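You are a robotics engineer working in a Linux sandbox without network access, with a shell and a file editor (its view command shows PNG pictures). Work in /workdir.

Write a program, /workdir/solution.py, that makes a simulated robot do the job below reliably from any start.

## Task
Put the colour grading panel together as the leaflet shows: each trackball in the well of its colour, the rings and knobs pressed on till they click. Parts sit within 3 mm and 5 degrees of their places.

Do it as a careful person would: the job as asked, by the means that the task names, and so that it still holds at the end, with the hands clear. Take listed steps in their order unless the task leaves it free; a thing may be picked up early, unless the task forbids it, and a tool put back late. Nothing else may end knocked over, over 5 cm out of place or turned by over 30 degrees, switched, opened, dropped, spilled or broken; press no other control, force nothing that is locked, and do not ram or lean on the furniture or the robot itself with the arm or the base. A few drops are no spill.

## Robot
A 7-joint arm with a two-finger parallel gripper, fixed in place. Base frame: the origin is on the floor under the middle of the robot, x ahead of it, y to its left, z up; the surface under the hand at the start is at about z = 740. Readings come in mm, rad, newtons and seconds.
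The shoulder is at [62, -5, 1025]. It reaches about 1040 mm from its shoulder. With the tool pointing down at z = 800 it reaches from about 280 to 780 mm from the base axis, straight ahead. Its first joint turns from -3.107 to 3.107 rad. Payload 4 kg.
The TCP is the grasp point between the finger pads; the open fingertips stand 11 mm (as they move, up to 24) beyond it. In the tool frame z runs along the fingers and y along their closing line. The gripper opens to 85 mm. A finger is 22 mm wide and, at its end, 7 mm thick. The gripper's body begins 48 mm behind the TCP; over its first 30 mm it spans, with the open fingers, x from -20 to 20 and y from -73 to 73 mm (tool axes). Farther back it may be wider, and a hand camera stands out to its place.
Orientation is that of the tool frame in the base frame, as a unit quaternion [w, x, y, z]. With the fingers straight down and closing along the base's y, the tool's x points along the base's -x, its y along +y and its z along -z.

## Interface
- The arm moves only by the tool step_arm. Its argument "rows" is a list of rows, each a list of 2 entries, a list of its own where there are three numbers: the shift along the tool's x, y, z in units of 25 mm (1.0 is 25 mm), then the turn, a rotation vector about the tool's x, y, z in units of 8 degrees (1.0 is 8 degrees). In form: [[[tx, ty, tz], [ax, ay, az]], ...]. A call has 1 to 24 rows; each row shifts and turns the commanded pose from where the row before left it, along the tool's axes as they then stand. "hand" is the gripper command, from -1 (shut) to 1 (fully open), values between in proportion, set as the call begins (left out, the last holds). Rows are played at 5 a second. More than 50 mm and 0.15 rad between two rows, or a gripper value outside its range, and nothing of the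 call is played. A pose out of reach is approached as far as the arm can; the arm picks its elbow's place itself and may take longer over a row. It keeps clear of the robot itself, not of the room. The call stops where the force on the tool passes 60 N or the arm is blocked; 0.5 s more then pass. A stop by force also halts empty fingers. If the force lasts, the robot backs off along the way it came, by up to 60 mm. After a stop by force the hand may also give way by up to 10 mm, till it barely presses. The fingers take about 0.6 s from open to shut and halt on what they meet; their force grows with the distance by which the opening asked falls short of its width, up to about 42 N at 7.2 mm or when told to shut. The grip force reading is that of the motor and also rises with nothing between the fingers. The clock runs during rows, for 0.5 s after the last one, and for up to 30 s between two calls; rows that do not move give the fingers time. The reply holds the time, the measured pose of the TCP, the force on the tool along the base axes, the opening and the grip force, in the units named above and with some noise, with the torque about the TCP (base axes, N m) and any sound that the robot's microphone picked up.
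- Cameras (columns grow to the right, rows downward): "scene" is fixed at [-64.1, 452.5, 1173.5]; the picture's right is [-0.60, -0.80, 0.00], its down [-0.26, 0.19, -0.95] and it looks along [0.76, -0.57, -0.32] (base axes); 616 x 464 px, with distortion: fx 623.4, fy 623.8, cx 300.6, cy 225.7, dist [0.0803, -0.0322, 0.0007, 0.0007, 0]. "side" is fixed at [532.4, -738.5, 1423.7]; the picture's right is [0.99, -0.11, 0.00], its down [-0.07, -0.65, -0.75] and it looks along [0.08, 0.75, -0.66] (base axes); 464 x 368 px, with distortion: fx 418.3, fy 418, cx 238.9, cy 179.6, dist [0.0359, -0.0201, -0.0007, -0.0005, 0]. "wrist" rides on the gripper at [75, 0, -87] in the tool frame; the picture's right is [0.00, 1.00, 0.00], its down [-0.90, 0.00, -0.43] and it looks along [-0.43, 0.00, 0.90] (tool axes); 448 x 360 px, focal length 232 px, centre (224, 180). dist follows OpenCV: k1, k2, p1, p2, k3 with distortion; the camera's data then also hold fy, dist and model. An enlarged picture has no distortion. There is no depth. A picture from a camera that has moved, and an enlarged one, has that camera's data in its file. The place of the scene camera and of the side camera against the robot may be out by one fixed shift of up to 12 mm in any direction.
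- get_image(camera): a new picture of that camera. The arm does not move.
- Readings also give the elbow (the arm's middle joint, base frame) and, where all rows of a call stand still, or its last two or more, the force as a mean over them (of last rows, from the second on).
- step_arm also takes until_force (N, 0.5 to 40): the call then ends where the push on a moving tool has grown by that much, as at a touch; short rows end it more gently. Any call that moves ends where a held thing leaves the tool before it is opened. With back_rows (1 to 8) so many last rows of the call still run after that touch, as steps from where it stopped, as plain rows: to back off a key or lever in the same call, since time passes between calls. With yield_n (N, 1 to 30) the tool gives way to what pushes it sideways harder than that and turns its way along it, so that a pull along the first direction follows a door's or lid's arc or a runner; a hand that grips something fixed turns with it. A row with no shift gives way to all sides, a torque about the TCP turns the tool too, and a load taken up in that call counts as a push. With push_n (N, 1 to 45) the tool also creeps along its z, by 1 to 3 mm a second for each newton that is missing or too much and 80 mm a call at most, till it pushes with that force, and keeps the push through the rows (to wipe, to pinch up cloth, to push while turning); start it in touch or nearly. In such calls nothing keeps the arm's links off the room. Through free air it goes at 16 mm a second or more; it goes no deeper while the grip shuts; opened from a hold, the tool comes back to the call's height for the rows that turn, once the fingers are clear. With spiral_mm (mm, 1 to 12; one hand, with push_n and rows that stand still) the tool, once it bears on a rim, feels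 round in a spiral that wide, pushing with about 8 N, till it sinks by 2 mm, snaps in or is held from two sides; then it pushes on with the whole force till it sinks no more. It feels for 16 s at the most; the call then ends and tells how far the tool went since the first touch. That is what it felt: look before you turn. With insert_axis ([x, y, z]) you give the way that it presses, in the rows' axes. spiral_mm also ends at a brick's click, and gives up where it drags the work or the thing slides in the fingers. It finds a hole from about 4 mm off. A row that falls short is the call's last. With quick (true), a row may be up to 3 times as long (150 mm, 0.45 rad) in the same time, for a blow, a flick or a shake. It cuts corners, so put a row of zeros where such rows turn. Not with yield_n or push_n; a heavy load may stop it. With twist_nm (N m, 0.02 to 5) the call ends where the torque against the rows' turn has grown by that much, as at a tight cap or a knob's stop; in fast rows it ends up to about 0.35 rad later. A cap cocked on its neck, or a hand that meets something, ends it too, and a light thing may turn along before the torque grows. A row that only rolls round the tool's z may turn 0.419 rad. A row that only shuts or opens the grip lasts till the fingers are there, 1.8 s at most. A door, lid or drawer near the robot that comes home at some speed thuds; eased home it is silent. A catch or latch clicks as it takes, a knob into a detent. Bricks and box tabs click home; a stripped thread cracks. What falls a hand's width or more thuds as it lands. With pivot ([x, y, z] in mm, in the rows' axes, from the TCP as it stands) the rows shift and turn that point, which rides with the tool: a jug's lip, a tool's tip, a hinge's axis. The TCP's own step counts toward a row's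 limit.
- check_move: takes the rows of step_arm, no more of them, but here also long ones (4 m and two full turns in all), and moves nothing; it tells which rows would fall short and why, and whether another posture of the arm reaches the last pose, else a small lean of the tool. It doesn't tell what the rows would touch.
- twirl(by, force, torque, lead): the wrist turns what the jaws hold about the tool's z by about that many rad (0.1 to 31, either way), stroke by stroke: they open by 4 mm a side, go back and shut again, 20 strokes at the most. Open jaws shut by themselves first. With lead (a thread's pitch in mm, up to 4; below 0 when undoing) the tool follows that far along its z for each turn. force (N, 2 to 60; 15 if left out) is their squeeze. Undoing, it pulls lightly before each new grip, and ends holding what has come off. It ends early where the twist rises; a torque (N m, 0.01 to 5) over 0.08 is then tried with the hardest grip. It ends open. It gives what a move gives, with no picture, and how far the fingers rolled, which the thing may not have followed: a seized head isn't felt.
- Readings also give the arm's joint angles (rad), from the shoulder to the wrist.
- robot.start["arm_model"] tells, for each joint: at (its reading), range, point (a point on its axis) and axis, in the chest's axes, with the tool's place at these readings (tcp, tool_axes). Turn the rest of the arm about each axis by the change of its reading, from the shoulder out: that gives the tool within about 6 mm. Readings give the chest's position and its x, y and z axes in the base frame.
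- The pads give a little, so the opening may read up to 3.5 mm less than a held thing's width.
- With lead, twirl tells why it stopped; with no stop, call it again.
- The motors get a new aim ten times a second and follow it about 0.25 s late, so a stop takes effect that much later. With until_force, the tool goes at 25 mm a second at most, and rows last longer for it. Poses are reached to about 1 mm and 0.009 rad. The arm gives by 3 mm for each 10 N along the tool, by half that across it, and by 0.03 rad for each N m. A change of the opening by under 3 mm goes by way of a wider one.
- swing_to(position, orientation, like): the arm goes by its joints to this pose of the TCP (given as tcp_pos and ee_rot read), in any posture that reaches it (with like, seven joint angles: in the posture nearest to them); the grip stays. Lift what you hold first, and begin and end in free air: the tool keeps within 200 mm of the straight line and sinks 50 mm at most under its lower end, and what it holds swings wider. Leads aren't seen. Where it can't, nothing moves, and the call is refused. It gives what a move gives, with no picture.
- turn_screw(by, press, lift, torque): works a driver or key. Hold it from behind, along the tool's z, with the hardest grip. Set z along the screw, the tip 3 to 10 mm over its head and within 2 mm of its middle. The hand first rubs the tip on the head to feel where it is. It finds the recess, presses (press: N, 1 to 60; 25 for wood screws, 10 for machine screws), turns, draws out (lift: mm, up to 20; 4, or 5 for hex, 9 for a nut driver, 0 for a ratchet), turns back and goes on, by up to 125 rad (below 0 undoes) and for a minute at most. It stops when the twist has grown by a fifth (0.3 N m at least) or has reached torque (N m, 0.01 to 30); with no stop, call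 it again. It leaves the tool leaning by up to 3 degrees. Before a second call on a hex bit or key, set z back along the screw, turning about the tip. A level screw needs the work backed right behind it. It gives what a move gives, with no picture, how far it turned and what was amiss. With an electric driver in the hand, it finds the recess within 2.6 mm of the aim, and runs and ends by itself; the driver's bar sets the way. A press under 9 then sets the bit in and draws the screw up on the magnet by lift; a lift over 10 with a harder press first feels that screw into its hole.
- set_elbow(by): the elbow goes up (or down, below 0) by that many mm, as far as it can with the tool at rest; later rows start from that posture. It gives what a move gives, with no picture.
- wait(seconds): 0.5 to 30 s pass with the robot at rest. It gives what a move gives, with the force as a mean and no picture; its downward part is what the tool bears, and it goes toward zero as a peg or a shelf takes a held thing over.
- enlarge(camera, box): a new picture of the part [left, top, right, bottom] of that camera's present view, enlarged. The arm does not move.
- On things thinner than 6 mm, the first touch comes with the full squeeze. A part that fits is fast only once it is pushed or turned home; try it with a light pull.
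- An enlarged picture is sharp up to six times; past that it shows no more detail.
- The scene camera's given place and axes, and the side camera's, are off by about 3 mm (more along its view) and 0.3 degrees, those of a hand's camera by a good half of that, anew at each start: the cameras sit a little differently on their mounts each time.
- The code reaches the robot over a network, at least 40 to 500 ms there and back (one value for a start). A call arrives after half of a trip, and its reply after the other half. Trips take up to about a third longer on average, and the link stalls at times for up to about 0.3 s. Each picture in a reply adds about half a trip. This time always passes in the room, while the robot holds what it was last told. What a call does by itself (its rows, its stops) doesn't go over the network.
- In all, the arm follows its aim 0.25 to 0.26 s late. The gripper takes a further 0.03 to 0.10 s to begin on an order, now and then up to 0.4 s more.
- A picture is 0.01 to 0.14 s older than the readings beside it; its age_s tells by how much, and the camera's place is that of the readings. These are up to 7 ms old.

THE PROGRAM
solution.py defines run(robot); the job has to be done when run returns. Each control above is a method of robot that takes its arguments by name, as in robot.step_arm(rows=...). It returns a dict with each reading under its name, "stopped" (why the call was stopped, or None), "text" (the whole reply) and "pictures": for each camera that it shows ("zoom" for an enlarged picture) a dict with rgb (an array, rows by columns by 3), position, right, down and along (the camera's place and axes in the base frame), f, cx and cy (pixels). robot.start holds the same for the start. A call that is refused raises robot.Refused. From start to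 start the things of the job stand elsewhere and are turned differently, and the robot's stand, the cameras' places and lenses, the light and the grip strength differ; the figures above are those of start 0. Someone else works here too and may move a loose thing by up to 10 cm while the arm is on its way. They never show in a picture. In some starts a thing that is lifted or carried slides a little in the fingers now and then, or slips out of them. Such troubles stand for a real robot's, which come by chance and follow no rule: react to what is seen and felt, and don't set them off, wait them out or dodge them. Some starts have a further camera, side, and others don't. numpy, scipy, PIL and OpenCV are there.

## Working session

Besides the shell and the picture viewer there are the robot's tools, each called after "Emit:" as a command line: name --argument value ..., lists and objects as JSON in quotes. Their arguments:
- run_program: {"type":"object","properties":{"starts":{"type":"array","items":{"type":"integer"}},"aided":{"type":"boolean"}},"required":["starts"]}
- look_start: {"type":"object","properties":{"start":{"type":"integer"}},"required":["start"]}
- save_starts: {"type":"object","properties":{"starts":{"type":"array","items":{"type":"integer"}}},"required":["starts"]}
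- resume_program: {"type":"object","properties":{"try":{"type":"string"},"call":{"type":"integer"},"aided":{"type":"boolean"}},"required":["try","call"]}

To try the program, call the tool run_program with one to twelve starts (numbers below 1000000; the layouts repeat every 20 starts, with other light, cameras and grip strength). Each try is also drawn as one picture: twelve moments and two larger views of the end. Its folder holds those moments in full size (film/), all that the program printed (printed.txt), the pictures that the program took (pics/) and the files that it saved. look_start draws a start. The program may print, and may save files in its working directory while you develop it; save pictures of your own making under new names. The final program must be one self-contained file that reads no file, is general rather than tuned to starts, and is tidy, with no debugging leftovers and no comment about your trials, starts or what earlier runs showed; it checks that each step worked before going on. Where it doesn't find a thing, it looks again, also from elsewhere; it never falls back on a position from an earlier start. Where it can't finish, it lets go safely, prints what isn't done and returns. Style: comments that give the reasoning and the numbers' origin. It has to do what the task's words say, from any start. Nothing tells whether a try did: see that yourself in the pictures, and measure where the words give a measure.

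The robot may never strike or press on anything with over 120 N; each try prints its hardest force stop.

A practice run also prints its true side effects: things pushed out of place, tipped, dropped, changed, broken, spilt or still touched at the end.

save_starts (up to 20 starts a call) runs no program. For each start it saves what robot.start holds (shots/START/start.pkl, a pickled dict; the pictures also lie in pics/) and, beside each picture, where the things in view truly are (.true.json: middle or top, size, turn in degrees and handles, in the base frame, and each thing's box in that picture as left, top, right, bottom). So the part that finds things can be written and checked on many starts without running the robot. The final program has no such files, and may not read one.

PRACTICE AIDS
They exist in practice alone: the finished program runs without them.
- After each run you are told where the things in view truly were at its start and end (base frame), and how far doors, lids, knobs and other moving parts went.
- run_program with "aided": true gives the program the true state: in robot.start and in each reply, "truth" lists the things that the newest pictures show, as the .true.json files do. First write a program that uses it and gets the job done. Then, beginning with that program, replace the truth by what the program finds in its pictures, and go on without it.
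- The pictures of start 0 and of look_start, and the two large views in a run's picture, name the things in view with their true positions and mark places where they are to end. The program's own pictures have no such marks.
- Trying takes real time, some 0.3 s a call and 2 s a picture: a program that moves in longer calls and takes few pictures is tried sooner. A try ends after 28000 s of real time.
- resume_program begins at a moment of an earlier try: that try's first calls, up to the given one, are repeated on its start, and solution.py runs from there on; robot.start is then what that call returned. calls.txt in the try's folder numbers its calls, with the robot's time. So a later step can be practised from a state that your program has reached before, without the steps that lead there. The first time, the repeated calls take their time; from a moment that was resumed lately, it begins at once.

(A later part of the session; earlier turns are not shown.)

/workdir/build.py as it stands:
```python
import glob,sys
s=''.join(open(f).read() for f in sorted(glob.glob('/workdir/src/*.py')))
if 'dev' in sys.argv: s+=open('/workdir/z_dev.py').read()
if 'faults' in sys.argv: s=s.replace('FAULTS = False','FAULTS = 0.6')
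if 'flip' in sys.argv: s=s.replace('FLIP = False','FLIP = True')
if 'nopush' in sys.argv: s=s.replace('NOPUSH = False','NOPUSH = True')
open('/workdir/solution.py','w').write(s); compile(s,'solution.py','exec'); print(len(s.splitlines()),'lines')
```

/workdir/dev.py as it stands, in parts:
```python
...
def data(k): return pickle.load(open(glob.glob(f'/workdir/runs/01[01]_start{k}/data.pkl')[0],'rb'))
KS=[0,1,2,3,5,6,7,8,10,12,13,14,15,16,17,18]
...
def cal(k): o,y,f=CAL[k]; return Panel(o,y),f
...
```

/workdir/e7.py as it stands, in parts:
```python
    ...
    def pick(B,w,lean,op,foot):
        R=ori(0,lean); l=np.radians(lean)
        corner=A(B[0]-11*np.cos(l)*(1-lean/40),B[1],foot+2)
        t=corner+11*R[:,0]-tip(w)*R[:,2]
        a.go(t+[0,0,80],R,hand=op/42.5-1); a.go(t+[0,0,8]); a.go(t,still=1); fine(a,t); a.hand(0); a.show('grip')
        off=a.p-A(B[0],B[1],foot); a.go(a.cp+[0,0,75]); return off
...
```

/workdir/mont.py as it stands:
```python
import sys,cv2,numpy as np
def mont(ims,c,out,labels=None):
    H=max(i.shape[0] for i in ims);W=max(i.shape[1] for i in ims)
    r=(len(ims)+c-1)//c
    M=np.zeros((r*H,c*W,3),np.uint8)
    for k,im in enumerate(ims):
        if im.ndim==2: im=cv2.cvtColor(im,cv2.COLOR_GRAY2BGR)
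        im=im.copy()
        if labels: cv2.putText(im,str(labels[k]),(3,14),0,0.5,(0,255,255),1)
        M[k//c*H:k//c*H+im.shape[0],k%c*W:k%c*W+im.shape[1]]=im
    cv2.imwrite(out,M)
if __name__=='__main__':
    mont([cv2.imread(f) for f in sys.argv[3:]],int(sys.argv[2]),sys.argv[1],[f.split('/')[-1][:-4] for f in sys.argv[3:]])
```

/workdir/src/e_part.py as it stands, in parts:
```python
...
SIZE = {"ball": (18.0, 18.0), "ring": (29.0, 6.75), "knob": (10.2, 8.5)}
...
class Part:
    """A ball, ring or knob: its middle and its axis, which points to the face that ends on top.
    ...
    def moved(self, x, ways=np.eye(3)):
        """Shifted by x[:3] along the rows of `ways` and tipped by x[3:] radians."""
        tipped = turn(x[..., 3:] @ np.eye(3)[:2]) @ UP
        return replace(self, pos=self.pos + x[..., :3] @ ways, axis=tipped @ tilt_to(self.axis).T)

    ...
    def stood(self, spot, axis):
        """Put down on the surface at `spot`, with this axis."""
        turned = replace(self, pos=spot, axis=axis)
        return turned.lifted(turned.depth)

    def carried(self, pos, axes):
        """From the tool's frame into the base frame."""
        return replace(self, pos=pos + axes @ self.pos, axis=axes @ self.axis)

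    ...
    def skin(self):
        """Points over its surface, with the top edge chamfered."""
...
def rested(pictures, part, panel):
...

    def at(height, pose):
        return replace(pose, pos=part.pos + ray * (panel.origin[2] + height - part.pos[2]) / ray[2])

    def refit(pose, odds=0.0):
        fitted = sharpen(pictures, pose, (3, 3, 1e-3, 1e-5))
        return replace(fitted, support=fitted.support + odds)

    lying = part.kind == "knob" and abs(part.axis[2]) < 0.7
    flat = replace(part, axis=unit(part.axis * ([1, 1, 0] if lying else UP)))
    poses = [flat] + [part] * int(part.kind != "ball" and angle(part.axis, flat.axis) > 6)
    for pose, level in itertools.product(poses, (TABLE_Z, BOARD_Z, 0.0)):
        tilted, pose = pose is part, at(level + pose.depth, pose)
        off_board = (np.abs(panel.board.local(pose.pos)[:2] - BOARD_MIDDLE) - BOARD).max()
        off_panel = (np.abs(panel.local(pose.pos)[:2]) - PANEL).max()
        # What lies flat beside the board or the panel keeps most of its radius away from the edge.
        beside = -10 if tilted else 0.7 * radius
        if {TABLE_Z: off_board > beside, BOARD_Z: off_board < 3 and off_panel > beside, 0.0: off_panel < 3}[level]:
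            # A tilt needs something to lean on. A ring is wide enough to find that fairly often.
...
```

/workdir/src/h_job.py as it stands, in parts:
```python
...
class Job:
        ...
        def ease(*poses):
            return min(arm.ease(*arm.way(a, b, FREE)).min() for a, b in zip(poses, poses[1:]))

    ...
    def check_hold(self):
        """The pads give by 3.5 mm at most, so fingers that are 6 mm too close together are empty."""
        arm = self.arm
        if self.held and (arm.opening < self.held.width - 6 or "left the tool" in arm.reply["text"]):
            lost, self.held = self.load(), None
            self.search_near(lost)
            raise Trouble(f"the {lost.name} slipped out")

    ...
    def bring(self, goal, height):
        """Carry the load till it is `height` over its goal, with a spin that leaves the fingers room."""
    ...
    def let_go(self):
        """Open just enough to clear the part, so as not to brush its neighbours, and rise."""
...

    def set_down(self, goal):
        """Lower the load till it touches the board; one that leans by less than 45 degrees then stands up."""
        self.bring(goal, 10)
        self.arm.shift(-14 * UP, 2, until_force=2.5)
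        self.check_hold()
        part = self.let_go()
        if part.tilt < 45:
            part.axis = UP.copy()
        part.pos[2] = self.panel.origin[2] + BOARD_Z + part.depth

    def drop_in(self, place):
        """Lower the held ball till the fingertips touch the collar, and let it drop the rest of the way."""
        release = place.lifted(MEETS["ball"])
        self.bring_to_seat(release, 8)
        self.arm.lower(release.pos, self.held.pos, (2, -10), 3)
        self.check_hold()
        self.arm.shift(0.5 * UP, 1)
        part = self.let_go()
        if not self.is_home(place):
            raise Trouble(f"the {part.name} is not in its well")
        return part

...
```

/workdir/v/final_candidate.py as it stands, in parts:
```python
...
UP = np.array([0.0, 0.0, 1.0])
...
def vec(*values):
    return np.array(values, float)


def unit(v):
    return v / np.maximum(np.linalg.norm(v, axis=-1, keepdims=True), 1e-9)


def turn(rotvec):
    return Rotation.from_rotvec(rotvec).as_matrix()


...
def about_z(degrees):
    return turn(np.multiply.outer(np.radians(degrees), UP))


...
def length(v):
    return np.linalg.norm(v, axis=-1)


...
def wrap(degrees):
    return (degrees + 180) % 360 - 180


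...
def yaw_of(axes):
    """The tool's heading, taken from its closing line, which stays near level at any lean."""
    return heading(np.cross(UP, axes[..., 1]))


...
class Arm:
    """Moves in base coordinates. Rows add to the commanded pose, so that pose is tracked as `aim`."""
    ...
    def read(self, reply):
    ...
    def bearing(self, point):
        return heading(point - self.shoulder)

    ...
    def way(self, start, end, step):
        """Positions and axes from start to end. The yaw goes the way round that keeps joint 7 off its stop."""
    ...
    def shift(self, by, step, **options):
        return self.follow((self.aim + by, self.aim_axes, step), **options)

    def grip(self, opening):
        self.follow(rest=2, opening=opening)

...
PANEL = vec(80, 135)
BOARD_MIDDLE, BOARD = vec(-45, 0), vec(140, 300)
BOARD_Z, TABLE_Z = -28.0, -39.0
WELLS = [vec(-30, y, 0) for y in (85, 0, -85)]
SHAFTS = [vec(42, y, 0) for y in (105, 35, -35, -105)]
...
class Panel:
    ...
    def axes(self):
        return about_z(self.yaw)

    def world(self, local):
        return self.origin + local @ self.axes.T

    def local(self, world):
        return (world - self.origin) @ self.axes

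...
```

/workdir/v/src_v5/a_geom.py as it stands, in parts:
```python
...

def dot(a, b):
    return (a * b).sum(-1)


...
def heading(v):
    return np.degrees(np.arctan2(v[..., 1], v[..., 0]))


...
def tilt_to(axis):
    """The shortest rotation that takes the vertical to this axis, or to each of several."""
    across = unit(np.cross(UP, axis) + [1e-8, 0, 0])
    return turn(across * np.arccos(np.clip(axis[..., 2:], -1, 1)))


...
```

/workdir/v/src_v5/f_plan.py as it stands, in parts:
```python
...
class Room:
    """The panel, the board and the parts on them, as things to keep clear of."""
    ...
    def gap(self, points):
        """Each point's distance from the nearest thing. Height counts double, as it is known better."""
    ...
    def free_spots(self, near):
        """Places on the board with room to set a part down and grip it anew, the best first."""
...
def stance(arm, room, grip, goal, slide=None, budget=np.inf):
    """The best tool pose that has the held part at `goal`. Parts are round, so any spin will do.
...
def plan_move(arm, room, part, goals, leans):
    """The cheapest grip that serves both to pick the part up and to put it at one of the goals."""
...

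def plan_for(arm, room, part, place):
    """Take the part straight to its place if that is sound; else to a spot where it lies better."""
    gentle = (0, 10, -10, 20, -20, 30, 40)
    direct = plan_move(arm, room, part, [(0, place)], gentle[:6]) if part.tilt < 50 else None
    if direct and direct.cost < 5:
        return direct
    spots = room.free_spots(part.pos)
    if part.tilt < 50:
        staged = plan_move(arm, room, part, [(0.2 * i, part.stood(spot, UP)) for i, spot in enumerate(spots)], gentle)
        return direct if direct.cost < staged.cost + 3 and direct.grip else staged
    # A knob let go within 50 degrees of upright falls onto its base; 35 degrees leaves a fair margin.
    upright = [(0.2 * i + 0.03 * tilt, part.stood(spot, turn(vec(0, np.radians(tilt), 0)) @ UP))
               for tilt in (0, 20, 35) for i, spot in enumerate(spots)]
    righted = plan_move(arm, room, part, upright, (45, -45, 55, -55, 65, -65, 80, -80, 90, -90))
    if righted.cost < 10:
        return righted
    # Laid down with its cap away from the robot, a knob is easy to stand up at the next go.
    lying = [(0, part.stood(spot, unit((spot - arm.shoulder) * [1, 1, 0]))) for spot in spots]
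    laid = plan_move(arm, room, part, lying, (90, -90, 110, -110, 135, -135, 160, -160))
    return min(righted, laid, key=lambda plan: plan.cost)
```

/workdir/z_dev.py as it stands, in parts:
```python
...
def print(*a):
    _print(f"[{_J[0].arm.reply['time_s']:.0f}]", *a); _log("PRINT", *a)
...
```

```bash
cd /workdir && cat dev.py; cat t_fallen.py | head -40; ls v | head -80
```

```text
import glob,pickle,sys,os,time
exec(''.join(open(f).read() for f in sorted(glob.glob('/workdir/src/*.py'))))
from mont import mont
def data(k): return pickle.load(open(glob.glob(f'/workdir/runs/01[01]_start{k}/data.pkl')[0],'rb'))
KS=[0,1,2,3,5,6,7,8,10,12,13,14,15,16,17,18]
np.set_printoptions(precision=2,suppress=True,linewidth=170)
CAL=pickle.load(open('/workdir/cal.pkl','rb')) if os.path.exists('/workdir/cal.pkl') else None
def cal(k): o,y,f=CAL[k]; return Panel(o,y),f
def truths(D):
    seen=[]
    for s in D['shots'][::-1]:
        for t in s['truth']:
            if 'size' in t and t['size'][0]<100 and all(np.linalg.norm(vec(*t['centre'])-q['centre'])>8 for q in seen) and sum(q['name']==t['name'] for q in seen)<{'panel knob':4,'trackball ring':3}.get(t['name'],1): seen.append(t)
    return seen
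def draw(pic,strokes,gamma=0.6,up=1):
    im=np.ascontiguousarray((255*(pic.data['rgb'][...,::-1]/255.)**gamma).astype(np.uint8))
    if up!=1: im=cv2.resize(im,None,fx=up,fy=up,interpolation=cv2.INTER_CUBIC)
    for s in strokes:
        for u,v in zip(pic.project(s.points),np.broadcast_to(s.seen,len(s.points))):
            if v and np.abs(u).max()<3000: cv2.circle(im,tuple(((u*up-0.5)*16).astype(int).tolist()),10,(0,255,255),-1,cv2.LINE_AA,4)
    return im
from dev import *
rows=pickle.load(open('v/fallen.pkl','rb')); ims=[]
for f,pics,fix,P,pos,axis in rows:
    ps=[Picture(d,fix) for d in pics]; ps=ps[1:]+ps[:1]
    r=locate(ps,Part('knob',pos,axis),Panel(*P),3)
    odd=angle(r.axis,axis)>15 or r.support<0.6 or max(-r.axis@unit(p.eye-r.pos) for p in ps)>0.65
    if odd:
        print(f[5:-8],Panel(*P).local(pos),f'moved {length(r.pos-pos):.1f} turned {angle(r.axis,axis):.0f} t{r.tilt:.0f} s{r.support:.2f}')
        ims.append(np.hstack([cv2.resize(draw(p,r.outline(p.eye),0.6,2),(373,300),interpolation=cv2.INTER_AREA) for p in ps]))
if ims: cv2.imwrite('v/show.png',np.vstack(ims[:5]))
a.png
b.png
fallen.pkl
final_candidate.py
good_014.py
good_018.py
good_020.py
parts0.pkl
parts1.pkl
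parts10.pkl
parts12.pkl
parts13.pkl
parts14.pkl
parts15.pkl
parts16.pkl
parts17.pkl
parts18.pkl
parts2.pkl
parts3.pkl
parts5.pkl
parts6.pkl
parts7.pkl
parts8.pkl
s22.png
s35.png
scene0.png
scene1.png
scene2.png
scene3.png
show.png
side0.png
side1.png
src_v1
src_v2
src_v3
src_v4
src_v5
wrist0.png
wrist1.png
```

```bash
cd /workdir && cat > t_flip.py <<'E'
from dev import *
from multiprocessing import Pool
cv2.setNumThreads(1)
class Rb: pass
def L(h): return np.degrees(np.arctan2(h.axis[0],-h.axis[2]))
def lean(arm,pos,axes): 
    return f"(sw{wrap(yaw_of(axes)-arm.bearing(pos)):.0f} l{np.degrees(np.arcsin(axes[2,0])):.0f} e{arm.ease(pos,axes):.1f})"
def go(a):
    k,seed=a
    D=data(k); panel,fix=cal(k); rb=Rb(); rb.start=D['start']; arm=Arm(rb)
    places=[Part('ball',panel.world(w+5*UP)) for w in WELLS]+[Part('ring',panel.world(w+7*UP)) for w in WELLS]
    room=Room(panel,places); place=Part('knob',panel.world(SHAFTS[seed%4]+11.5*UP))
    rng=np.random.default_rng(k*100+seed)
    while True:
        x,y=rng.uniform([-230,-330],[130,330]); 
        on_board=(np.abs(vec(x,y)-BOARD_MIDDLE)<BOARD).all(); on_panel=(np.abs(vec(x,y))<PANEL).all()
        spot=panel.world(vec(x,y,0 if on_panel else BOARD_Z if on_board else TABLE_Z))
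        axis=-UP if MODE=='up' else about_z(rng.uniform(0,360))[:,0]
        part=Part('knob',spot).stood(spot,axis)
        if room.gap(part.skin()+1.5*UP).min()>1.5: break
    out=f'{k:2} {panel.local(part.pos).round()} r{length((part.pos-arm.shoulder)[:2]):.0f}'
    for it in range(5):
        t=time.time(); pl=plan_for(arm,room,part,place); t=time.time()-t
        if pl.grip is None: out+=' NONE'; break
        st=stance(arm,room,pl.grip._replace(slack=4),pl.goal)
        out+=f" | c{pl.cost:.1f} L{L(pl.grip.held):.0f} {lean(arm,pl.pick.pos,pl.pick.axes)}>{lean(arm,st.pos,st.axes)} t{pl.goal.tilt:.0f} {t:.0f}s" if pl.goal is not place else ' | home'
        if pl.goal is place: break
        part=pl.goal if pl.goal.tilt>45 else replace(pl.goal,axis=UP,pos=vec(*pl.goal.pos[:2],panel.origin[2]-28+SIZE[part.kind][1]))
    print(out,flush=True)
MODE=sys.argv[1]
Pool(2).map(go,[(k,s) for s in range(int(sys.argv[2]),int(sys.argv[3])) for k in KS],1)
E
cp -r src v/src_v6
python - <<'E'
s=open('/workdir/src/f_plan.py').read()
old=s[s.index("    # Laid down with its cap away"):]
new='''    # Failing that, it is laid on its side at a free spot, to be stood up at the next go.
    lying = [(0.004 * abs(swivel), part.stood(spot, about_z(arm.bearing(spot) + swivel)[:, 0]))
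             for swivel in (0, 90, -90, 135, -135, 180) for spot in spots]
    laid = plan_move(arm, room, part, lying, (90, -90, 110, -110, 120, -120, 135, -135))
    return min(righted, laid, key=lambda plan: plan.cost)
'''
open('/workdir/src/f_plan.py','w').write(s.replace(old,new))
E
OMP_NUM_THREADS=1 timeout 570 python t_flip.py up 0 1
```

```text
 0 [  -1. -152.  -20.] r645 | c6.7 L-120 (sw87 l60 e1.3)>(sw-89 l-30 e3.1) t90 5s | c2.4 L80 (sw89 l-10 e2.9)>(sw83 l60 e1.0) t20 5s | home
 1 [71. 64.  8.] r701 | c6.1 L-110 (sw74 l70 e1.5)>(sw-44 l-20 e2.8) t90 9s | c2.2 L-65 (sw-45 l25 e1.0)>(sw5 l-30 e1.2) t35 4s | home
 2 [-219. -213.  -30.] r227 NONE
 3 [11. 40.  8.] r536 NONE
 5 [-26. 234. -20.] r527 NONE
 6 [-153. -326.  -30.] r473 | c3.8 L-110 (sw110 l70 e0.4)>(sw-88 l-20 e2.1) t90 8s | c2.4 L-65 (sw-91 l25 e1.4)>(sw-3 l-30 e2.0) t35 6s | home
 7 [-138. -161.  -20.] r516 | c3.4 L-110 (sw94 l70 e0.5)>(sw-89 l-20 e3.0) t90 7s | c2.3 L80 (sw89 l-10 e2.7)>(sw80 l60 e0.7) t20 5s | home
 8 [-107. -322.  -30.] r608 | c3.3 L-110 (sw91 l70 e0.9)>(sw-89 l-20 e3.2) t90 7s | c2.5 L65 (sw89 l-25 e3.4)>(sw32 l30 e0.7) t35 6s | home
12 [ -22. -271.  -20.] r757 | c6.4 L-120 (sw-50 l60 e1.7)>(sw-89 l-30 e1.4) t90 5s | c2.2 L80 (sw89 l-10 e2.0)>(sw61 l60 e1.1) t20 6s | home
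10 [ -60. -196.  -20.] r564 | c6.8 L-120 (sw76 l60 e0.6)>(sw-89 l-30 e3.3) t90 12s | c2.5 L80 (sw89 l-10 e2.8)>(sw96 l60 e1.1) t20 8s | home
14 [-101.  328.  -30.] r612 | c2.9 L-110 (sw-83 l70 e1.2)>(sw-89 l-20 e2.7) t90 8s | c2.3 L80 (sw89 l-10 e2.4)>(sw101 l60 e0.8) t20 7s | home
13 [ 127. -179.  -30.] r762 | c8.0 L-120 (sw42 l60 e1.1)>(sw-44 l-30 e1.4) t90 10s | c2.4 L-65 (sw-45 l25 e1.2)>(sw37 l-30 e1.2) t35 5s | home
16 [-110.  330.  -30.] r647 | c2.8 L-110 (sw-71 l70 e1.0)>(sw-89 l-20 e3.1) t90 8s | c2.3 L80 (sw89 l-10 e2.8)>(sw80 l60 e0.8) t20 8s | home
15 [-209. -273.  -30.] r465 | c5.3 L-110 (sw101 l70 e0.2)>(sw-44 l-20 e2.9) t90 11s | c2.2 L-65 (sw-45 l25 e1.0)>(sw-0 l-30 e1.2) t35 6s | home
17 [-198.  153.  -30.] r381 NONE
18 [-144.  227.  -20.] r399 NONE
```

```bash
cd /workdir && python - <<'E'
s=open('/workdir/src/f_plan.py').read()
old=s[s.index("    # Failing that, it is laid"):]
new='''    # Failing that, it is laid on its side at a free spot, to be stood up at the next go.
    # One that stood on its cap need only be turned to 110 degrees; it falls the rest of the way.
    level = turn(vec(0, np.radians(np.clip(part.tilt, 90, 110)), 0)) @ UP
    lying = [(0.004 * abs(swivel), part.stood(spot, about_z(arm.bearing(spot) + swivel) @ level))
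             for swivel in (0, 45, -45, 90, -90, 135, -135) for spot in spots]
    laid = plan_move(arm, room, part, lying, (90, -90, 110, -110, 135, -135, 150, 160, 170))
    return min(righted, laid, key=lambda plan: plan.cost)
'''
open('/workdir/src/f_plan.py','w').write(s.replace(old,new))
t=open('t_flip.py').read()
t=t.replace("part=pl.goal if pl.goal.tilt>45 else","part=pl.goal.stood(vec(*pl.goal.pos[:2],panel.origin[2]-28),unit(pl.goal.axis*[1,1,0])) if pl.goal.tilt>45 else")
open('t_flip.py','w').write(t)
E
OMP_NUM_THREADS=1 timeout 570 python t_flip.py up 0 2
```

```text
 1 [71. 64.  8.] r701 | c2.3 L160 (sw-97 l-20 e1.0)>(sw46 l50 e1.4) t110 5s | c2.4 L90 (sw45 l-0 e1.1)>(sw45 l55 e0.9) t35 2s | home
 0 [  -1. -152.  -20.] r645 | c2.2 L160 (sw-75 l-20 e1.4)>(sw46 l50 e0.9) t110 6s | c2.2 L80 (sw44 l-10 e0.9)>(sw60 l60 e0.9) t20 3s | home
 3 [11. 40.  8.] r536 | c2.3 L160 (sw13 l-20 e1.9)>(sw92 l50 e1.5) t110 8s | c2.5 L80 (sw89 l-10 e3.1)>(sw68 l60 e0.6) t20 6s | home
 2 [-219. -213.  -30.] r227 | c2.3 L135 (sw50 l-45 e3.3)>(sw46 l25 e0.8) t110 15s | c2.5 L65 (sw44 l-25 e3.3)>(sw68 l30 e0.7) t35 4s | home
 5 [-26. 234. -20.] r527 | c2.3 L160 (sw1 l-20 e2.1)>(sw92 l50 e1.2) t110 10s | c2.5 L65 (sw89 l-25 e3.2)>(sw-33 l30 e0.7) t35 6s | home
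 6 [-153. -326.  -30.] r473 | c2.3 L135 (sw-51 l-45 e1.4)>(sw46 l25 e0.8) t110 10s | c2.4 L65 (sw44 l-25 e3.1)>(sw-55 l30 e0.7) t35 4s | home
 7 [-138. -161.  -20.] r516 | c1.9 L170 (sw2 l-10 e3.4)>(sw92 l60 e1.0) t110 8s | c2.3 L80 (sw89 l-10 e2.7)>(sw80 l60 e0.7) t20 5s | home
 8 [-107. -322.  -30.] r608 | c2.1 L160 (sw-40 l-20 e0.9)>(sw-46 l50 e0.8) t110 7s | c2.3 L80 (sw-45 l-10 e1.3)>(sw-43 l45 e1.3) t35 3s | home
10 [ -60. -196.  -20.] r564 | c2.3 L160 (sw4 l-20 e1.6)>(sw92 l50 e1.2) t110 10s | c2.5 L80 (sw89 l-10 e2.8)>(sw96 l60 e1.1) t20 7s | home
12 [ -22. -271.  -20.] r757 | c4.4 L160 (sw120 l-20 e0.7)>(sw42 l49 e2.1) t110 4s | c2.3 L135 (sw45 l45 e2.3)>(sw45 l45 e2.3) t90 3s | c2.3 L135 (sw45 l45 e2.3)>(sw45 l45 e2.3) t90 3s | c2.3 L135 (sw45 l45 e2.3)>(sw45 l45 e2.3) t90 4s | c2.3 L135 (sw45 l45 e2.3)>(sw45 l45 e2.3) t90 4s
13 [ 127. -179.  -30.] r762 | c3.4 L-135 (sw32 l45 e1.3)>(sw-89 l-25 e3.0) t110 5s | c2.5 L80 (sw89 l-10 e3.3)>(sw-45 l45 e1.0) t35 6s | home
14 [-101.  328.  -30.] r612 | c2.2 L170 (sw19 l-10 e1.9)>(sw92 l60 e0.6) t110 9s | c2.3 L80 (sw89 l-10 e2.4)>(sw101 l60 e0.8) t20 6s | home
15 [-209. -273.  -30.] r465 | c2.4 L160 (sw28 l-20 e3.1)>(sw-92 l50 e1.3) t110 11s | c2.5 L65 (sw-89 l-25 e3.3)>(sw-35 l30 e0.8) t35 6s | home
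16 [-110.  330.  -30.] r647 | c2.1 L170 (sw41 l-10 e1.1)>(sw92 l60 e1.1) t110 7s | c2.3 L80 (sw89 l-10 e2.8)>(sw80 l60 e0.8) t20 5s | home
18 [-144.  227.  -20.] r399 | c2.2 L135 (sw-26 l-45 e1.3)>(sw46 l25 e0.9) t110 10s | c2.4 L80 (sw44 l-10 e2.8)>(sw93 l60 e0.7) t20 3s | home
17 [-198.  153.  -30.] r381 | c5.0 L150 (sw2 l-30 e2.7)>(sw46 l40 e0.7) t110 17s | c2.1 L80 (sw45 l-10 e3.3)>(sw88 l60 e0.8) t20 3s | home
 1 [110. -93. -30.] r736 NONE
 0 [-46. 297. -20.] r644 | c6.9 L170 (sw63 l-10 e1.7)>(sw88 l58 e1.4) t110 7s | c2.3 L80 (sw89 l-10 e2.4)>(sw101 l60 e0.7) t20 5s | home
 3 [ -86. -198.  -20.] r511 | c2.3 L160 (sw1 l-20 e2.3)>(sw92 l50 e0.8) t110 14s | c2.5 L-65 (sw-91 l25 e1.9)>(sw-19 l-30 e1.2) t35 7s | home
 2 [127.  24. -30.] r642 | c4.8 L-135 (sw-40 l45 e1.0)>(sw-43 l-25 e3.3) t110 17s | c2.7 L-80 (sw-46 l10 e0.5)>(sw-27 l-45 e1.4) t35 7s | home
 5 [129.  92. -30.] r654 | c5.4 L160 (sw77 l-20 e1.3)>(sw46 l50 e0.6) t110 12s | c2.2 L80 (sw45 l-10 e1.7)>(sw66 l60 e0.9) t20 4s | home
 6 [  67. -328.  -30.] r661 | c2.2 L-110 (sw68 l70 e1.0)>(sw-86 l0 e1.9) t110 9s | c2.4 L80 (sw89 l-10 e3.2)>(sw80 l60 e1.2) t20 6s | home
 7 [ 55. 328. -30.] r665 | c2.1 L170 (sw61 l-10 e1.0)>(sw46 l60 e0.6) t110 6s | c2.4 L90 (sw45 l-0 e2.3)>(sw48 l55 e1.1) t35 2s | home
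 8 [-201. -132.  -30.] r424 | c2.9 L150 (sw27 l-30 e2.5)>(sw46 l40 e1.1) t110 14s | c2.3 L80 (sw44 l-10 e3.1)>(sw89 l60 e1.1) t20 3s | home
10 [  -9. -320.  -30.] r679 | c3.4 L170 (sw-69 l-10 e0.7)>(sw88 l58 e1.1) t110 6s | c2.4 L-65 (sw-91 l25 e1.8)>(sw-3 l-30 e1.3) t35 6s | home
12 [ -70. -199.  -20.] r681 | c2.1 L135 (sw-101 l-45 e1.9)>(sw0 l25 e1.2) t110 5s | c0.8 L110 (sw0 l20 e2.0)>(sw0 l20 e2.0) t90 1s | c0.8 L110 (sw0 l20 e2.0)>(sw0 l20 e2.0) t90 1s | c0.8 L110 (sw0 l20 e2.0)>(sw0 l20 e2.0) t90 1s | c0.8 L110 (sw0 l20 e2.0)>(sw0 l20 e2.0) t90 1s
14 [  41. -127.    8.] r682 | c2.1 L135 (sw-97 l-45 e1.3)>(sw0 l25 e0.7) t110 6s | c3.1 L90 (sw0 l-0 e0.6)>(sw48 l55 e1.3) t35 2s | home
13 [-219.  233.  -30.] r477 | c2.3 L160 (sw-3 l-20 e2.8)>(sw-92 l50 e0.7) t110 10s | c2.4 L80 (sw-89 l-10 e2.3)>(sw-109 l60 e0.7) t20 5s | home
15 [-172.  318.  -30.] r501 | c2.3 L135 (sw52 l-45 e1.1)>(sw46 l25 e0.9) t110 10s | c2.4 L65 (sw44 l-25 e3.0)>(sw-55 l30 e0.9) t35 4s | home
16 [-148.  154.  -20.] r545 | c1.9 L170 (sw-5 l-10 e3.1)>(sw92 l60 e1.1) t110 8s | c2.3 L80 (sw89 l-10 e2.8)>(sw80 l60 e0.8) t20 5s | home
17 [  14. -226.  -20.] r710 | c2.3 L160 (sw103 l-20 e1.1)>(sw46 l50 e1.6) t110 5s | c2.4 L90 (sw45 l-0 e2.0)>(sw44 l55 e1.0) t35 2s | home
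18 [-179. -255.  -20.] r509 | c2.0 L170 (sw-3 l-10 e3.3)>(sw92 l60 e0.7) t110 8s | c2.3 L80 (sw89 l-10 e2.4)>(sw93 l60 e0.7) t20 4s | home
```

```bash
cd /workdir && python - <<'E'
s=open('/workdir/src/f_plan.py').read()
old=s[s.index("def plan_for("):]
new='''def plan_righting(arm, room, knob):
    """A knob let go within 50 degrees of upright falls onto its base; 35 degrees leaves a fair margin."""
    upright = [(0.2 * i + 0.03 * tilt, knob.stood(spot, tipped(tilt, 0)))
               for i, spot in enumerate(room.free_spots(knob.pos)) for tilt in (0, 20, 35)]
    return plan_move(arm, room, knob, upright, (45, -45, 55, -55, 65, -65, 80, -80, 90, -90))


def plan_laying(arm, room, knob):
    """Lay a knob on its side in easy reach, pointing such that it can be stood up at the next go.

    One that stands on its cap need only be turned to 110 degrees; it falls the rest of the way.
    """
    handy = arm.shoulder + 500 * tipped(90, arm.bearing(knob.pos))
    goals = [(0.004 * abs(swivel), knob.stood(spot, tipped(np.clip(knob.tilt, 90, 110), arm.bearing(spot) + swivel)))
             for spot in room.free_spots(vec(*handy[:2], knob.pos[2])) for swivel in (0, 45, -45, 90, -90, 135, -135)]
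    while True:
        plan = plan_move(arm, room, knob, goals, (90, -90, 110, -110, 135, -135, 150, -150, 160, 170))
        if not plan.grip or plan_righting(arm, room, plan.goal.settled()).cost < 10:
            return plan
        goals = [(extra, goal) for extra, goal in goals if goal is not plan.goal]


def plan_for(arm, room, part, place):
    """Take the part straight to its place if that is sound; else to a spot where it lies better."""
    if part.tilt > 50:
        righted = plan_righting(arm, room, part)
        return righted if righted.cost < 10 else min(righted, plan_laying(arm, room, part), key=lambda plan: plan.cost)
    leans = (0, 10, -10, 20, -20, 30, 40)
    direct = plan_move(arm, room, part, [(0, place)], leans[:6])
    if direct.cost < 5:
        return direct
    aside = [(0.2 * i, part.stood(spot, UP)) for i, spot in enumerate(room.free_spots(part.pos))]
    staged = plan_move(arm, room, part, aside, leans)
    return direct if direct.grip and direct.cost < staged.cost + 3 else staged
'''
open('/workdir/src/f_plan.py','w').write(s.replace(old,new))

s=open('/workdir/src/a_geom.py').read()
s=s.replace('''def dot(a, b):''','''def tipped(tilt, toward):
    """The unit vector that leans from the vertical by `tilt`, toward this heading."""
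    return about_z(toward) @ turn(vec(0, np.radians(tilt), 0)) @ UP


def dot(a, b):''')
open('/workdir/src/a_geom.py','w').write(s)

s=open('/workdir/src/e_part.py').read()
s=s.replace('''        tipped = turn(x[..., 3:] @ np.eye(3)[:2]) @ UP
        return replace(self, pos=self.pos + x[..., :3] @ ways, axis=tipped @ tilt_to(self.axis).T)''','''        leaning = turn(x[..., 3:] @ np.eye(3)[:2]) @ UP
        return replace(self, pos=self.pos + x[..., :3] @ ways, axis=leaning @ tilt_to(self.axis).T)''')
s=s.replace('''    def carried(self, pos, axes):''','''    def settled(self):
        """Let go on a level surface: it falls onto the face or the side that is lowest."""
        lying = self.kind == "knob" and abs(self.axis[2]) < 0.7
        return self.stood(self.pos - self.depth * UP, unit(self.axis * ([1, 1, 0] if lying else UP)))

    def carried(self, pos, axes):''')
s=s.replace('''    lying = part.kind == "knob" and abs(part.axis[2]) < 0.7
    flat = replace(part, axis=unit(part.axis * ([1, 1, 0] if lying else UP)))
''','''    flat = replace(part, axis=part.settled().axis)
''')
open('/workdir/src/e_part.py','w').write(s)

s=open('/workdir/src/h_job.py').read()
old=s[s.index("    def set_down(self, goal):"):s.index("    def drop_in(self")]
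new='''    def set_down(self, goal):
        """Lower the load till it touches the board, and let it settle there."""
        self.bring(goal, 10)
        self.arm.shift(-14 * UP, 2, until_force=2.5)
        self.check_hold()
        part = self.let_go()
        part.axis = part.settled().axis
        part.pos[2] = self.panel.origin[2] + BOARD_Z + part.depth

'''
open('/workdir/src/h_job.py','w').write(s.replace(old,new))
t=open('t_flip.py').read()
t=t[:t.index("        part=pl.goal.stood")]+"        part=pl.goal.settled()\n"+t[t.index("    print(out,flush"):]
open('t_flip.py','w').write(t)
E
grep -n "tipped" src/*.py; OMP_NUM_THREADS=1 timeout 570 python t_flip.py up 0 2
```

```text
src/a_geom.py:49:def tipped(tilt, toward):
src/e_part.py:49:        """Shifted by x[:3] along the rows of `ways` and tipped by x[3:] radians."""
src/f_plan.py:196:    upright = [(0.2 * i + 0.03 * tilt, knob.stood(spot, tipped(tilt, 0)))
src/f_plan.py:206:    handy = arm.shoulder + 500 * tipped(90, arm.bearing(knob.pos))
src/f_plan.py:207:    goals = [(0.004 * abs(swivel), knob.stood(spot, tipped(np.clip(knob.tilt, 90, 110), arm.bearing(spot) + swivel)))
src/h_job.py:211:        """Measure the held part anew: it may have slid or tipped in the fingers."""
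 0 [  -1. -152.  -20.] r645 | c2.2 L170 (sw-75 l-10 e2.1)>(sw92 l60 e0.9) t110 11s | c2.3 L80 (sw89 l-10 e2.6)>(sw-85 l60 e0.7) t20 4s | home
 1 [71. 64.  8.] r701 | c2.4 L170 (sw-97 l-10 e0.9)>(sw92 l60 e0.7) t110 12s | c2.3 L80 (sw89 l-10 e2.5)>(sw94 l60 e0.7) t20 5s | home
 3 [11. 40.  8.] r536 | c2.2 L160 (sw13 l-20 e1.9)>(sw46 l50 e0.6) t110 11s | c2.2 L80 (sw45 l-10 e1.8)>(sw66 l60 e0.9) t20 3s | home
 2 [-219. -213.  -30.] r227 | c2.3 L135 (sw50 l-45 e3.3)>(sw46 l25 e0.8) t110 19s | c2.4 L65 (sw44 l-25 e3.1)>(sw-56 l30 e0.7) t35 4s | home
 5 [-26. 234. -20.] r527 | c2.3 L160 (sw1 l-20 e2.1)>(sw92 l50 e1.1) t110 18s | c2.4 L80 (sw89 l-10 e2.6)>(sw67 l60 e0.8) t20 5s | home
 6 [-153. -326.  -30.] r473 | c2.3 L135 (sw-51 l-45 e1.4)>(sw46 l25 e0.8) t110 16s | c2.4 L65 (sw44 l-25 e3.1)>(sw-55 l30 e0.7) t35 4s | home
 7 [-138. -161.  -20.] r516 | c1.9 L170 (sw2 l-10 e3.4)>(sw92 l60 e1.0) t110 15s | c2.3 L80 (sw89 l-10 e2.7)>(sw80 l60 e0.7) t20 5s | home
 8 [-107. -322.  -30.] r608 | c2.1 L170 (sw-30 l-10 e2.2)>(sw92 l60 e0.7) t110 14s | c2.3 L80 (sw89 l-10 e2.5)>(sw96 l60 e0.8) t20 6s | home
12 [ -22. -271.  -20.] r757 | c4.1 L-150 (sw-60 l30 e1.3)>(sw-89 l-40 e2.5) t110 9s | c2.2 L80 (sw89 l-10 e3.2)>(sw69 l60 e0.8) t20 4s | home
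10 [ -60. -196.  -20.] r564 | c2.0 L170 (sw4 l-10 e2.9)>(sw92 l60 e0.7) t110 16s | c2.3 L80 (sw89 l-10 e2.5)>(sw94 l60 e0.7) t20 5s | home
13 [ 127. -179.  -30.] r762 | c3.4 L-135 (sw32 l45 e1.3)>(sw-88 l-25 e2.8) t110 12s | c2.4 L-65 (sw-91 l25 e1.9)>(sw-4 l-30 e1.2) t35 6s | home
14 [-101.  328.  -30.] r612 | c2.2 L170 (sw19 l-10 e1.9)>(sw92 l60 e0.6) t110 14s | c2.3 L80 (sw89 l-10 e2.4)>(sw101 l60 e0.8) t20 5s | home
16 [-110.  330.  -30.] r647 | c2.1 L170 (sw41 l-10 e1.1)>(sw-92 l60 e0.9) t110 13s | c2.3 L80 (sw-89 l-10 e2.7)>(sw-83 l60 e0.7) t20 5s | home
15 [-209. -273.  -30.] r465 | c2.4 L160 (sw28 l-20 e3.1)>(sw-92 l50 e1.3) t110 17s | c2.5 L65 (sw-89 l-25 e3.3)>(sw-35 l30 e0.8) t35 7s | home
18 [-144.  227.  -20.] r399 | c2.2 L135 (sw-26 l-45 e1.3)>(sw46 l25 e0.9) t110 17s | c2.4 L80 (sw44 l-10 e2.8)>(sw93 l60 e0.7) t20 3s | home
17 [-198.  153.  -30.] r381 | c5.0 L150 (sw2 l-30 e2.7)>(sw46 l40 e1.8) t110 23s | c2.0 L80 (sw45 l-10 e1.6)>(sw67 l60 e1.0) t20 3s | home
 1 [110. -93. -30.] r736 NONE
 0 [-46. 297. -20.] r644 | c6.9 L170 (sw63 l-10 e1.7)>(sw-88 l58 e1.2) t110 15s | c2.4 L-65 (sw91 l25 e1.8)>(sw-3 l-30 e1.2) t35 7s | home
 3 [ -86. -198.  -20.] r511 | c2.2 L160 (sw1 l-20 e2.3)>(sw46 l50 e0.6) t110 15s | c2.2 L80 (sw45 l-10 e1.8)>(sw66 l60 e0.9) t20 3s | home
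 2 [127.  24. -30.] r642 | c3.7 L-150 (sw-40 l30 e1.2)>(sw-88 l-40 e3.2) t110 24s | c2.5 L-65 (sw-91 l25 e1.2)>(sw14 l-30 e2.3) t35 8s | home
 5 [129.  92. -30.] r654 | c5.4 L160 (sw77 l-20 e1.3)>(sw46 l50 e0.6) t110 18s | c2.2 L80 (sw45 l-10 e1.7)>(sw66 l60 e0.9) t20 2s | home
 6 [  67. -328.  -30.] r661 | c2.2 L-110 (sw68 l70 e1.0)>(sw-86 l0 e0.9) t110 15s | c2.5 L-65 (sw-91 l25 e1.7)>(sw23 l-30 e1.6) t35 5s | home
 7 [ 55. 328. -30.] r665 | c2.2 L-110 (sw-70 l70 e1.2)>(sw-41 l0 e1.0) t110 12s | c2.3 L-65 (sw-46 l25 e0.8)>(sw8 l-30 e2.0) t35 4s | home
 8 [-201. -132.  -30.] r424 | c2.9 L150 (sw27 l-30 e2.5)>(sw46 l40 e1.1) t110 17s | c2.3 L80 (sw44 l-10 e3.1)>(sw89 l60 e1.1) t20 3s | home
10 [  -9. -320.  -30.] r679 | c3.4 L170 (sw-69 l-10 e0.7)>(sw88 l58 e1.2) t110 12s | c2.4 L-65 (sw-91 l25 e1.9)>(sw-1 l-30 e1.2) t35 5s | home
12 [ -70. -199.  -20.] r681 | c2.2 L-110 (sw59 l70 e0.7)>(sw-86 l0 e1.9) t110 10s | c2.2 L80 (sw89 l-10 e3.2)>(sw69 l60 e0.8) t20 4s | home
14 [  41. -127.    8.] r682 | c2.2 L170 (sw-78 l-10 e0.8)>(sw92 l60 e0.9) t110 10s | c2.3 L80 (sw89 l-10 e2.6)>(sw-85 l60 e0.7) t20 5s | home
13 [-219.  233.  -30.] r477 | c2.3 L160 (sw-3 l-20 e2.8)>(sw-92 l50 e0.7) t110 15s | c2.4 L80 (sw-89 l-10 e2.3)>(sw-109 l60 e0.7) t20 5s | home
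15 [-172.  318.  -30.] r501 | c2.3 L135 (sw52 l-45 e1.1)>(sw46 l25 e0.9) t110 13s | c2.4 L65 (sw44 l-25 e3.0)>(sw-55 l30 e0.9) t35 3s | home
16 [-148.  154.  -20.] r545 | c1.9 L170 (sw-5 l-10 e3.1)>(sw-92 l60 e0.9) t110 12s | c2.3 L80 (sw-89 l-10 e2.7)>(sw-83 l60 e0.7) t20 5s | home
17 [  14. -226.  -20.] r710 | c2.4 L170 (sw-106 l-10 e1.0)>(sw92 l60 e0.9) t110 10s | c2.3 L80 (sw89 l-10 e2.7)>(sw88 l60 e0.8) t20 4s | home
18 [-179. -255.  -20.] r509 | c2.0 L170 (sw-3 l-10 e3.3)>(sw92 l60 e0.7) t110 13s | c2.3 L80 (sw89 l-10 e2.4)>(sw93 l60 e0.7) t20 4s | home
```

```bash
cd /workdir && python build.py dev flip && (OMP_NUM_THREADS=1 timeout 500 python t_flip.py side 2 4 | cut -c1-200)
```

```text
1725 lines
 0 [-136. -133.  -18.] r509 | c2.2 L80 (sw-50 l-10 e3.0)>(sw101 l60 e0.7) t20 4s | home
 1 [-172.   57.  -18.] r460 | c2.4 L80 (sw-74 l-10 e2.2)>(sw106 l60 e0.7) t20 8s | home
 3 [ -30. -204.  -18.] r562 | c2.5 L-65 (sw-64 l25 e2.0)>(sw47 l-30 e1.3) t35 6s | home
 5 [-180.  -81.  -18.] r375 | c2.4 L65 (sw-43 l-25 e3.2)>(sw-51 l30 e0.8) t35 6s | home
 6 [-132.  256.  -18.] r491 | c2.4 L-65 (sw81 l25 e2.0)>(sw-3 l-30 e2.2) t35 8s | home
 2 [-105.  -37.  -18.] r435 | c7.5 L-135 (sw60 l-44 e2.4)>(sw-44 l-45 e2.2) t90 18s | c2.8 L-80 (sw-46 l10 e1.3)>(sw-30 l-45 e1.8) t35 8s | home
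 7 [79. 33. 10.] r658 | c2.3 L90 (sw28 l-0 e2.9)>(sw48 l55 e1.1) t35 3s | home
 8 [129. -60. -29.] r716 | c5.2 L90 (sw45 l-0 e1.5)>(sw54 l55 e1.2) t35 2s | home
12 [-213. -103.  -29.] r509 | c2.1 L80 (sw47 l-10 e2.9)>(sw69 l60 e0.8) t20 4s | home
10 [-93. -94. -18.] r485 NONE
13 [-25. 158. -18.] r622 | c2.4 L80 (sw70 l-10 e2.6)>(sw107 l60 e0.6) t20 6s | home
14 [-66. -46.  10.] r563 | c3.2 L80 (sw-72 l-10 e3.3)>(sw71 l45 e0.7) t35 6s | home
15 [ 3. 33. 10.] r575 NONE
17 [-168. -216.  -18.] r561 | c2.5 L-65 (sw-53 l25 e1.6)>(sw-58 l-30 e1.4) t35 4s | home
16 [ 126. -235.  -29.] r840 | c7.2 L135 (sw-52 l45 e0.3)>(sw46 l45 e0.8) t90 11s | c2.1 L80 (sw45 l-10 e2.8)>(sw76 l60 e1.0) t20 5s | home
 0 [-199. -174.  -29.] r464 | c7.4 L90 (sw-47 l-0 e0.6)>(sw93 l55 e0.8) t35 5s | home
 1 [-117. -182.  -18.] r527 | c2.3 L80 (sw81 l-10 e2.6)>(sw100 l60 e0.9) t20 9s | home
18 [108. -20. -29.] r650 | c9.3 L-90 (sw31 l0 e1.3)>(sw-89 l0 e2.0) t90 19s | c2.4 L-65 (sw-91 l25 e1.7)>(sw-5 l-30 e1.5) t35 7s | home
 2 [-147. -121.  -18.] r344 | c2.5 L-80 (sw82 l10 e0.9)>(sw45 l-45 e2.5) t35 9s | home
 3 [-153.  -55.  -18.] r390 | c2.5 L65 (sw-51 l-25 e3.2)>(sw-51 l30 e0.8) t35 6s | home
 5 [ -82. -167.  -18.] r500 | c2.5 L65 (sw-78 l-25 e3.2)>(sw31 l30 e0.7) t35 8s | home
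 6 [-159.  -79.  -18.] r370 | c2.6 L65 (sw70 l-25 e2.5)>(sw69 l30 e0.7) t35 9s | home
 8 [ 20. 112.  10.] r597 | c6.7 L80 (sw73 l-10 e2.6)>(sw65 l60 e1.2) t20 5s | home
 7 [ 12. 159. -18.] r588 | c7.3 L90 (sw-121 l-0 e1.6)>(sw94 l55 e0.7) t35 11s | home
10 [-162. -161.  -18.] r460 | c2.4 L-80 (sw36 l10 e0.9)>(sw-63 l-45 e1.8) t35 6s | home
13 [   8. -240.  -18.] r662 | c2.4 L90 (sw51 l-0 e2.0)>(sw-52 l55 e0.7) t35 4s | home
12 [-208.   67.  -29.] r467 | c2.8 L-80 (sw10 l10 e0.6)>(sw-81 l-45 e1.7) t35 5s | home
14 [ -90. -236.  -18.] r592 | c2.6 L80 (sw105 l-10 e2.7)>(sw93 l60 e0.7) t20 6s | home
15 [ 46. 272. -18.] r669 | c2.4 L-65 (sw-37 l25 e1.5)>(sw2 l-30 e1.6) t35 5s | home
17 [-144. -163.  -18.] r545 | c2.1 L80 (sw-39 l-10 e3.3)>(sw88 l60 e0.8) t20 3s | home
16 [124.  57. -29.] r801 NONE
18 [-81. 171. -18.] r450 | c2.6 L55 (sw26 l-35 e1.7)>(sw-53 l20 e0.7) t35 4s | home
```

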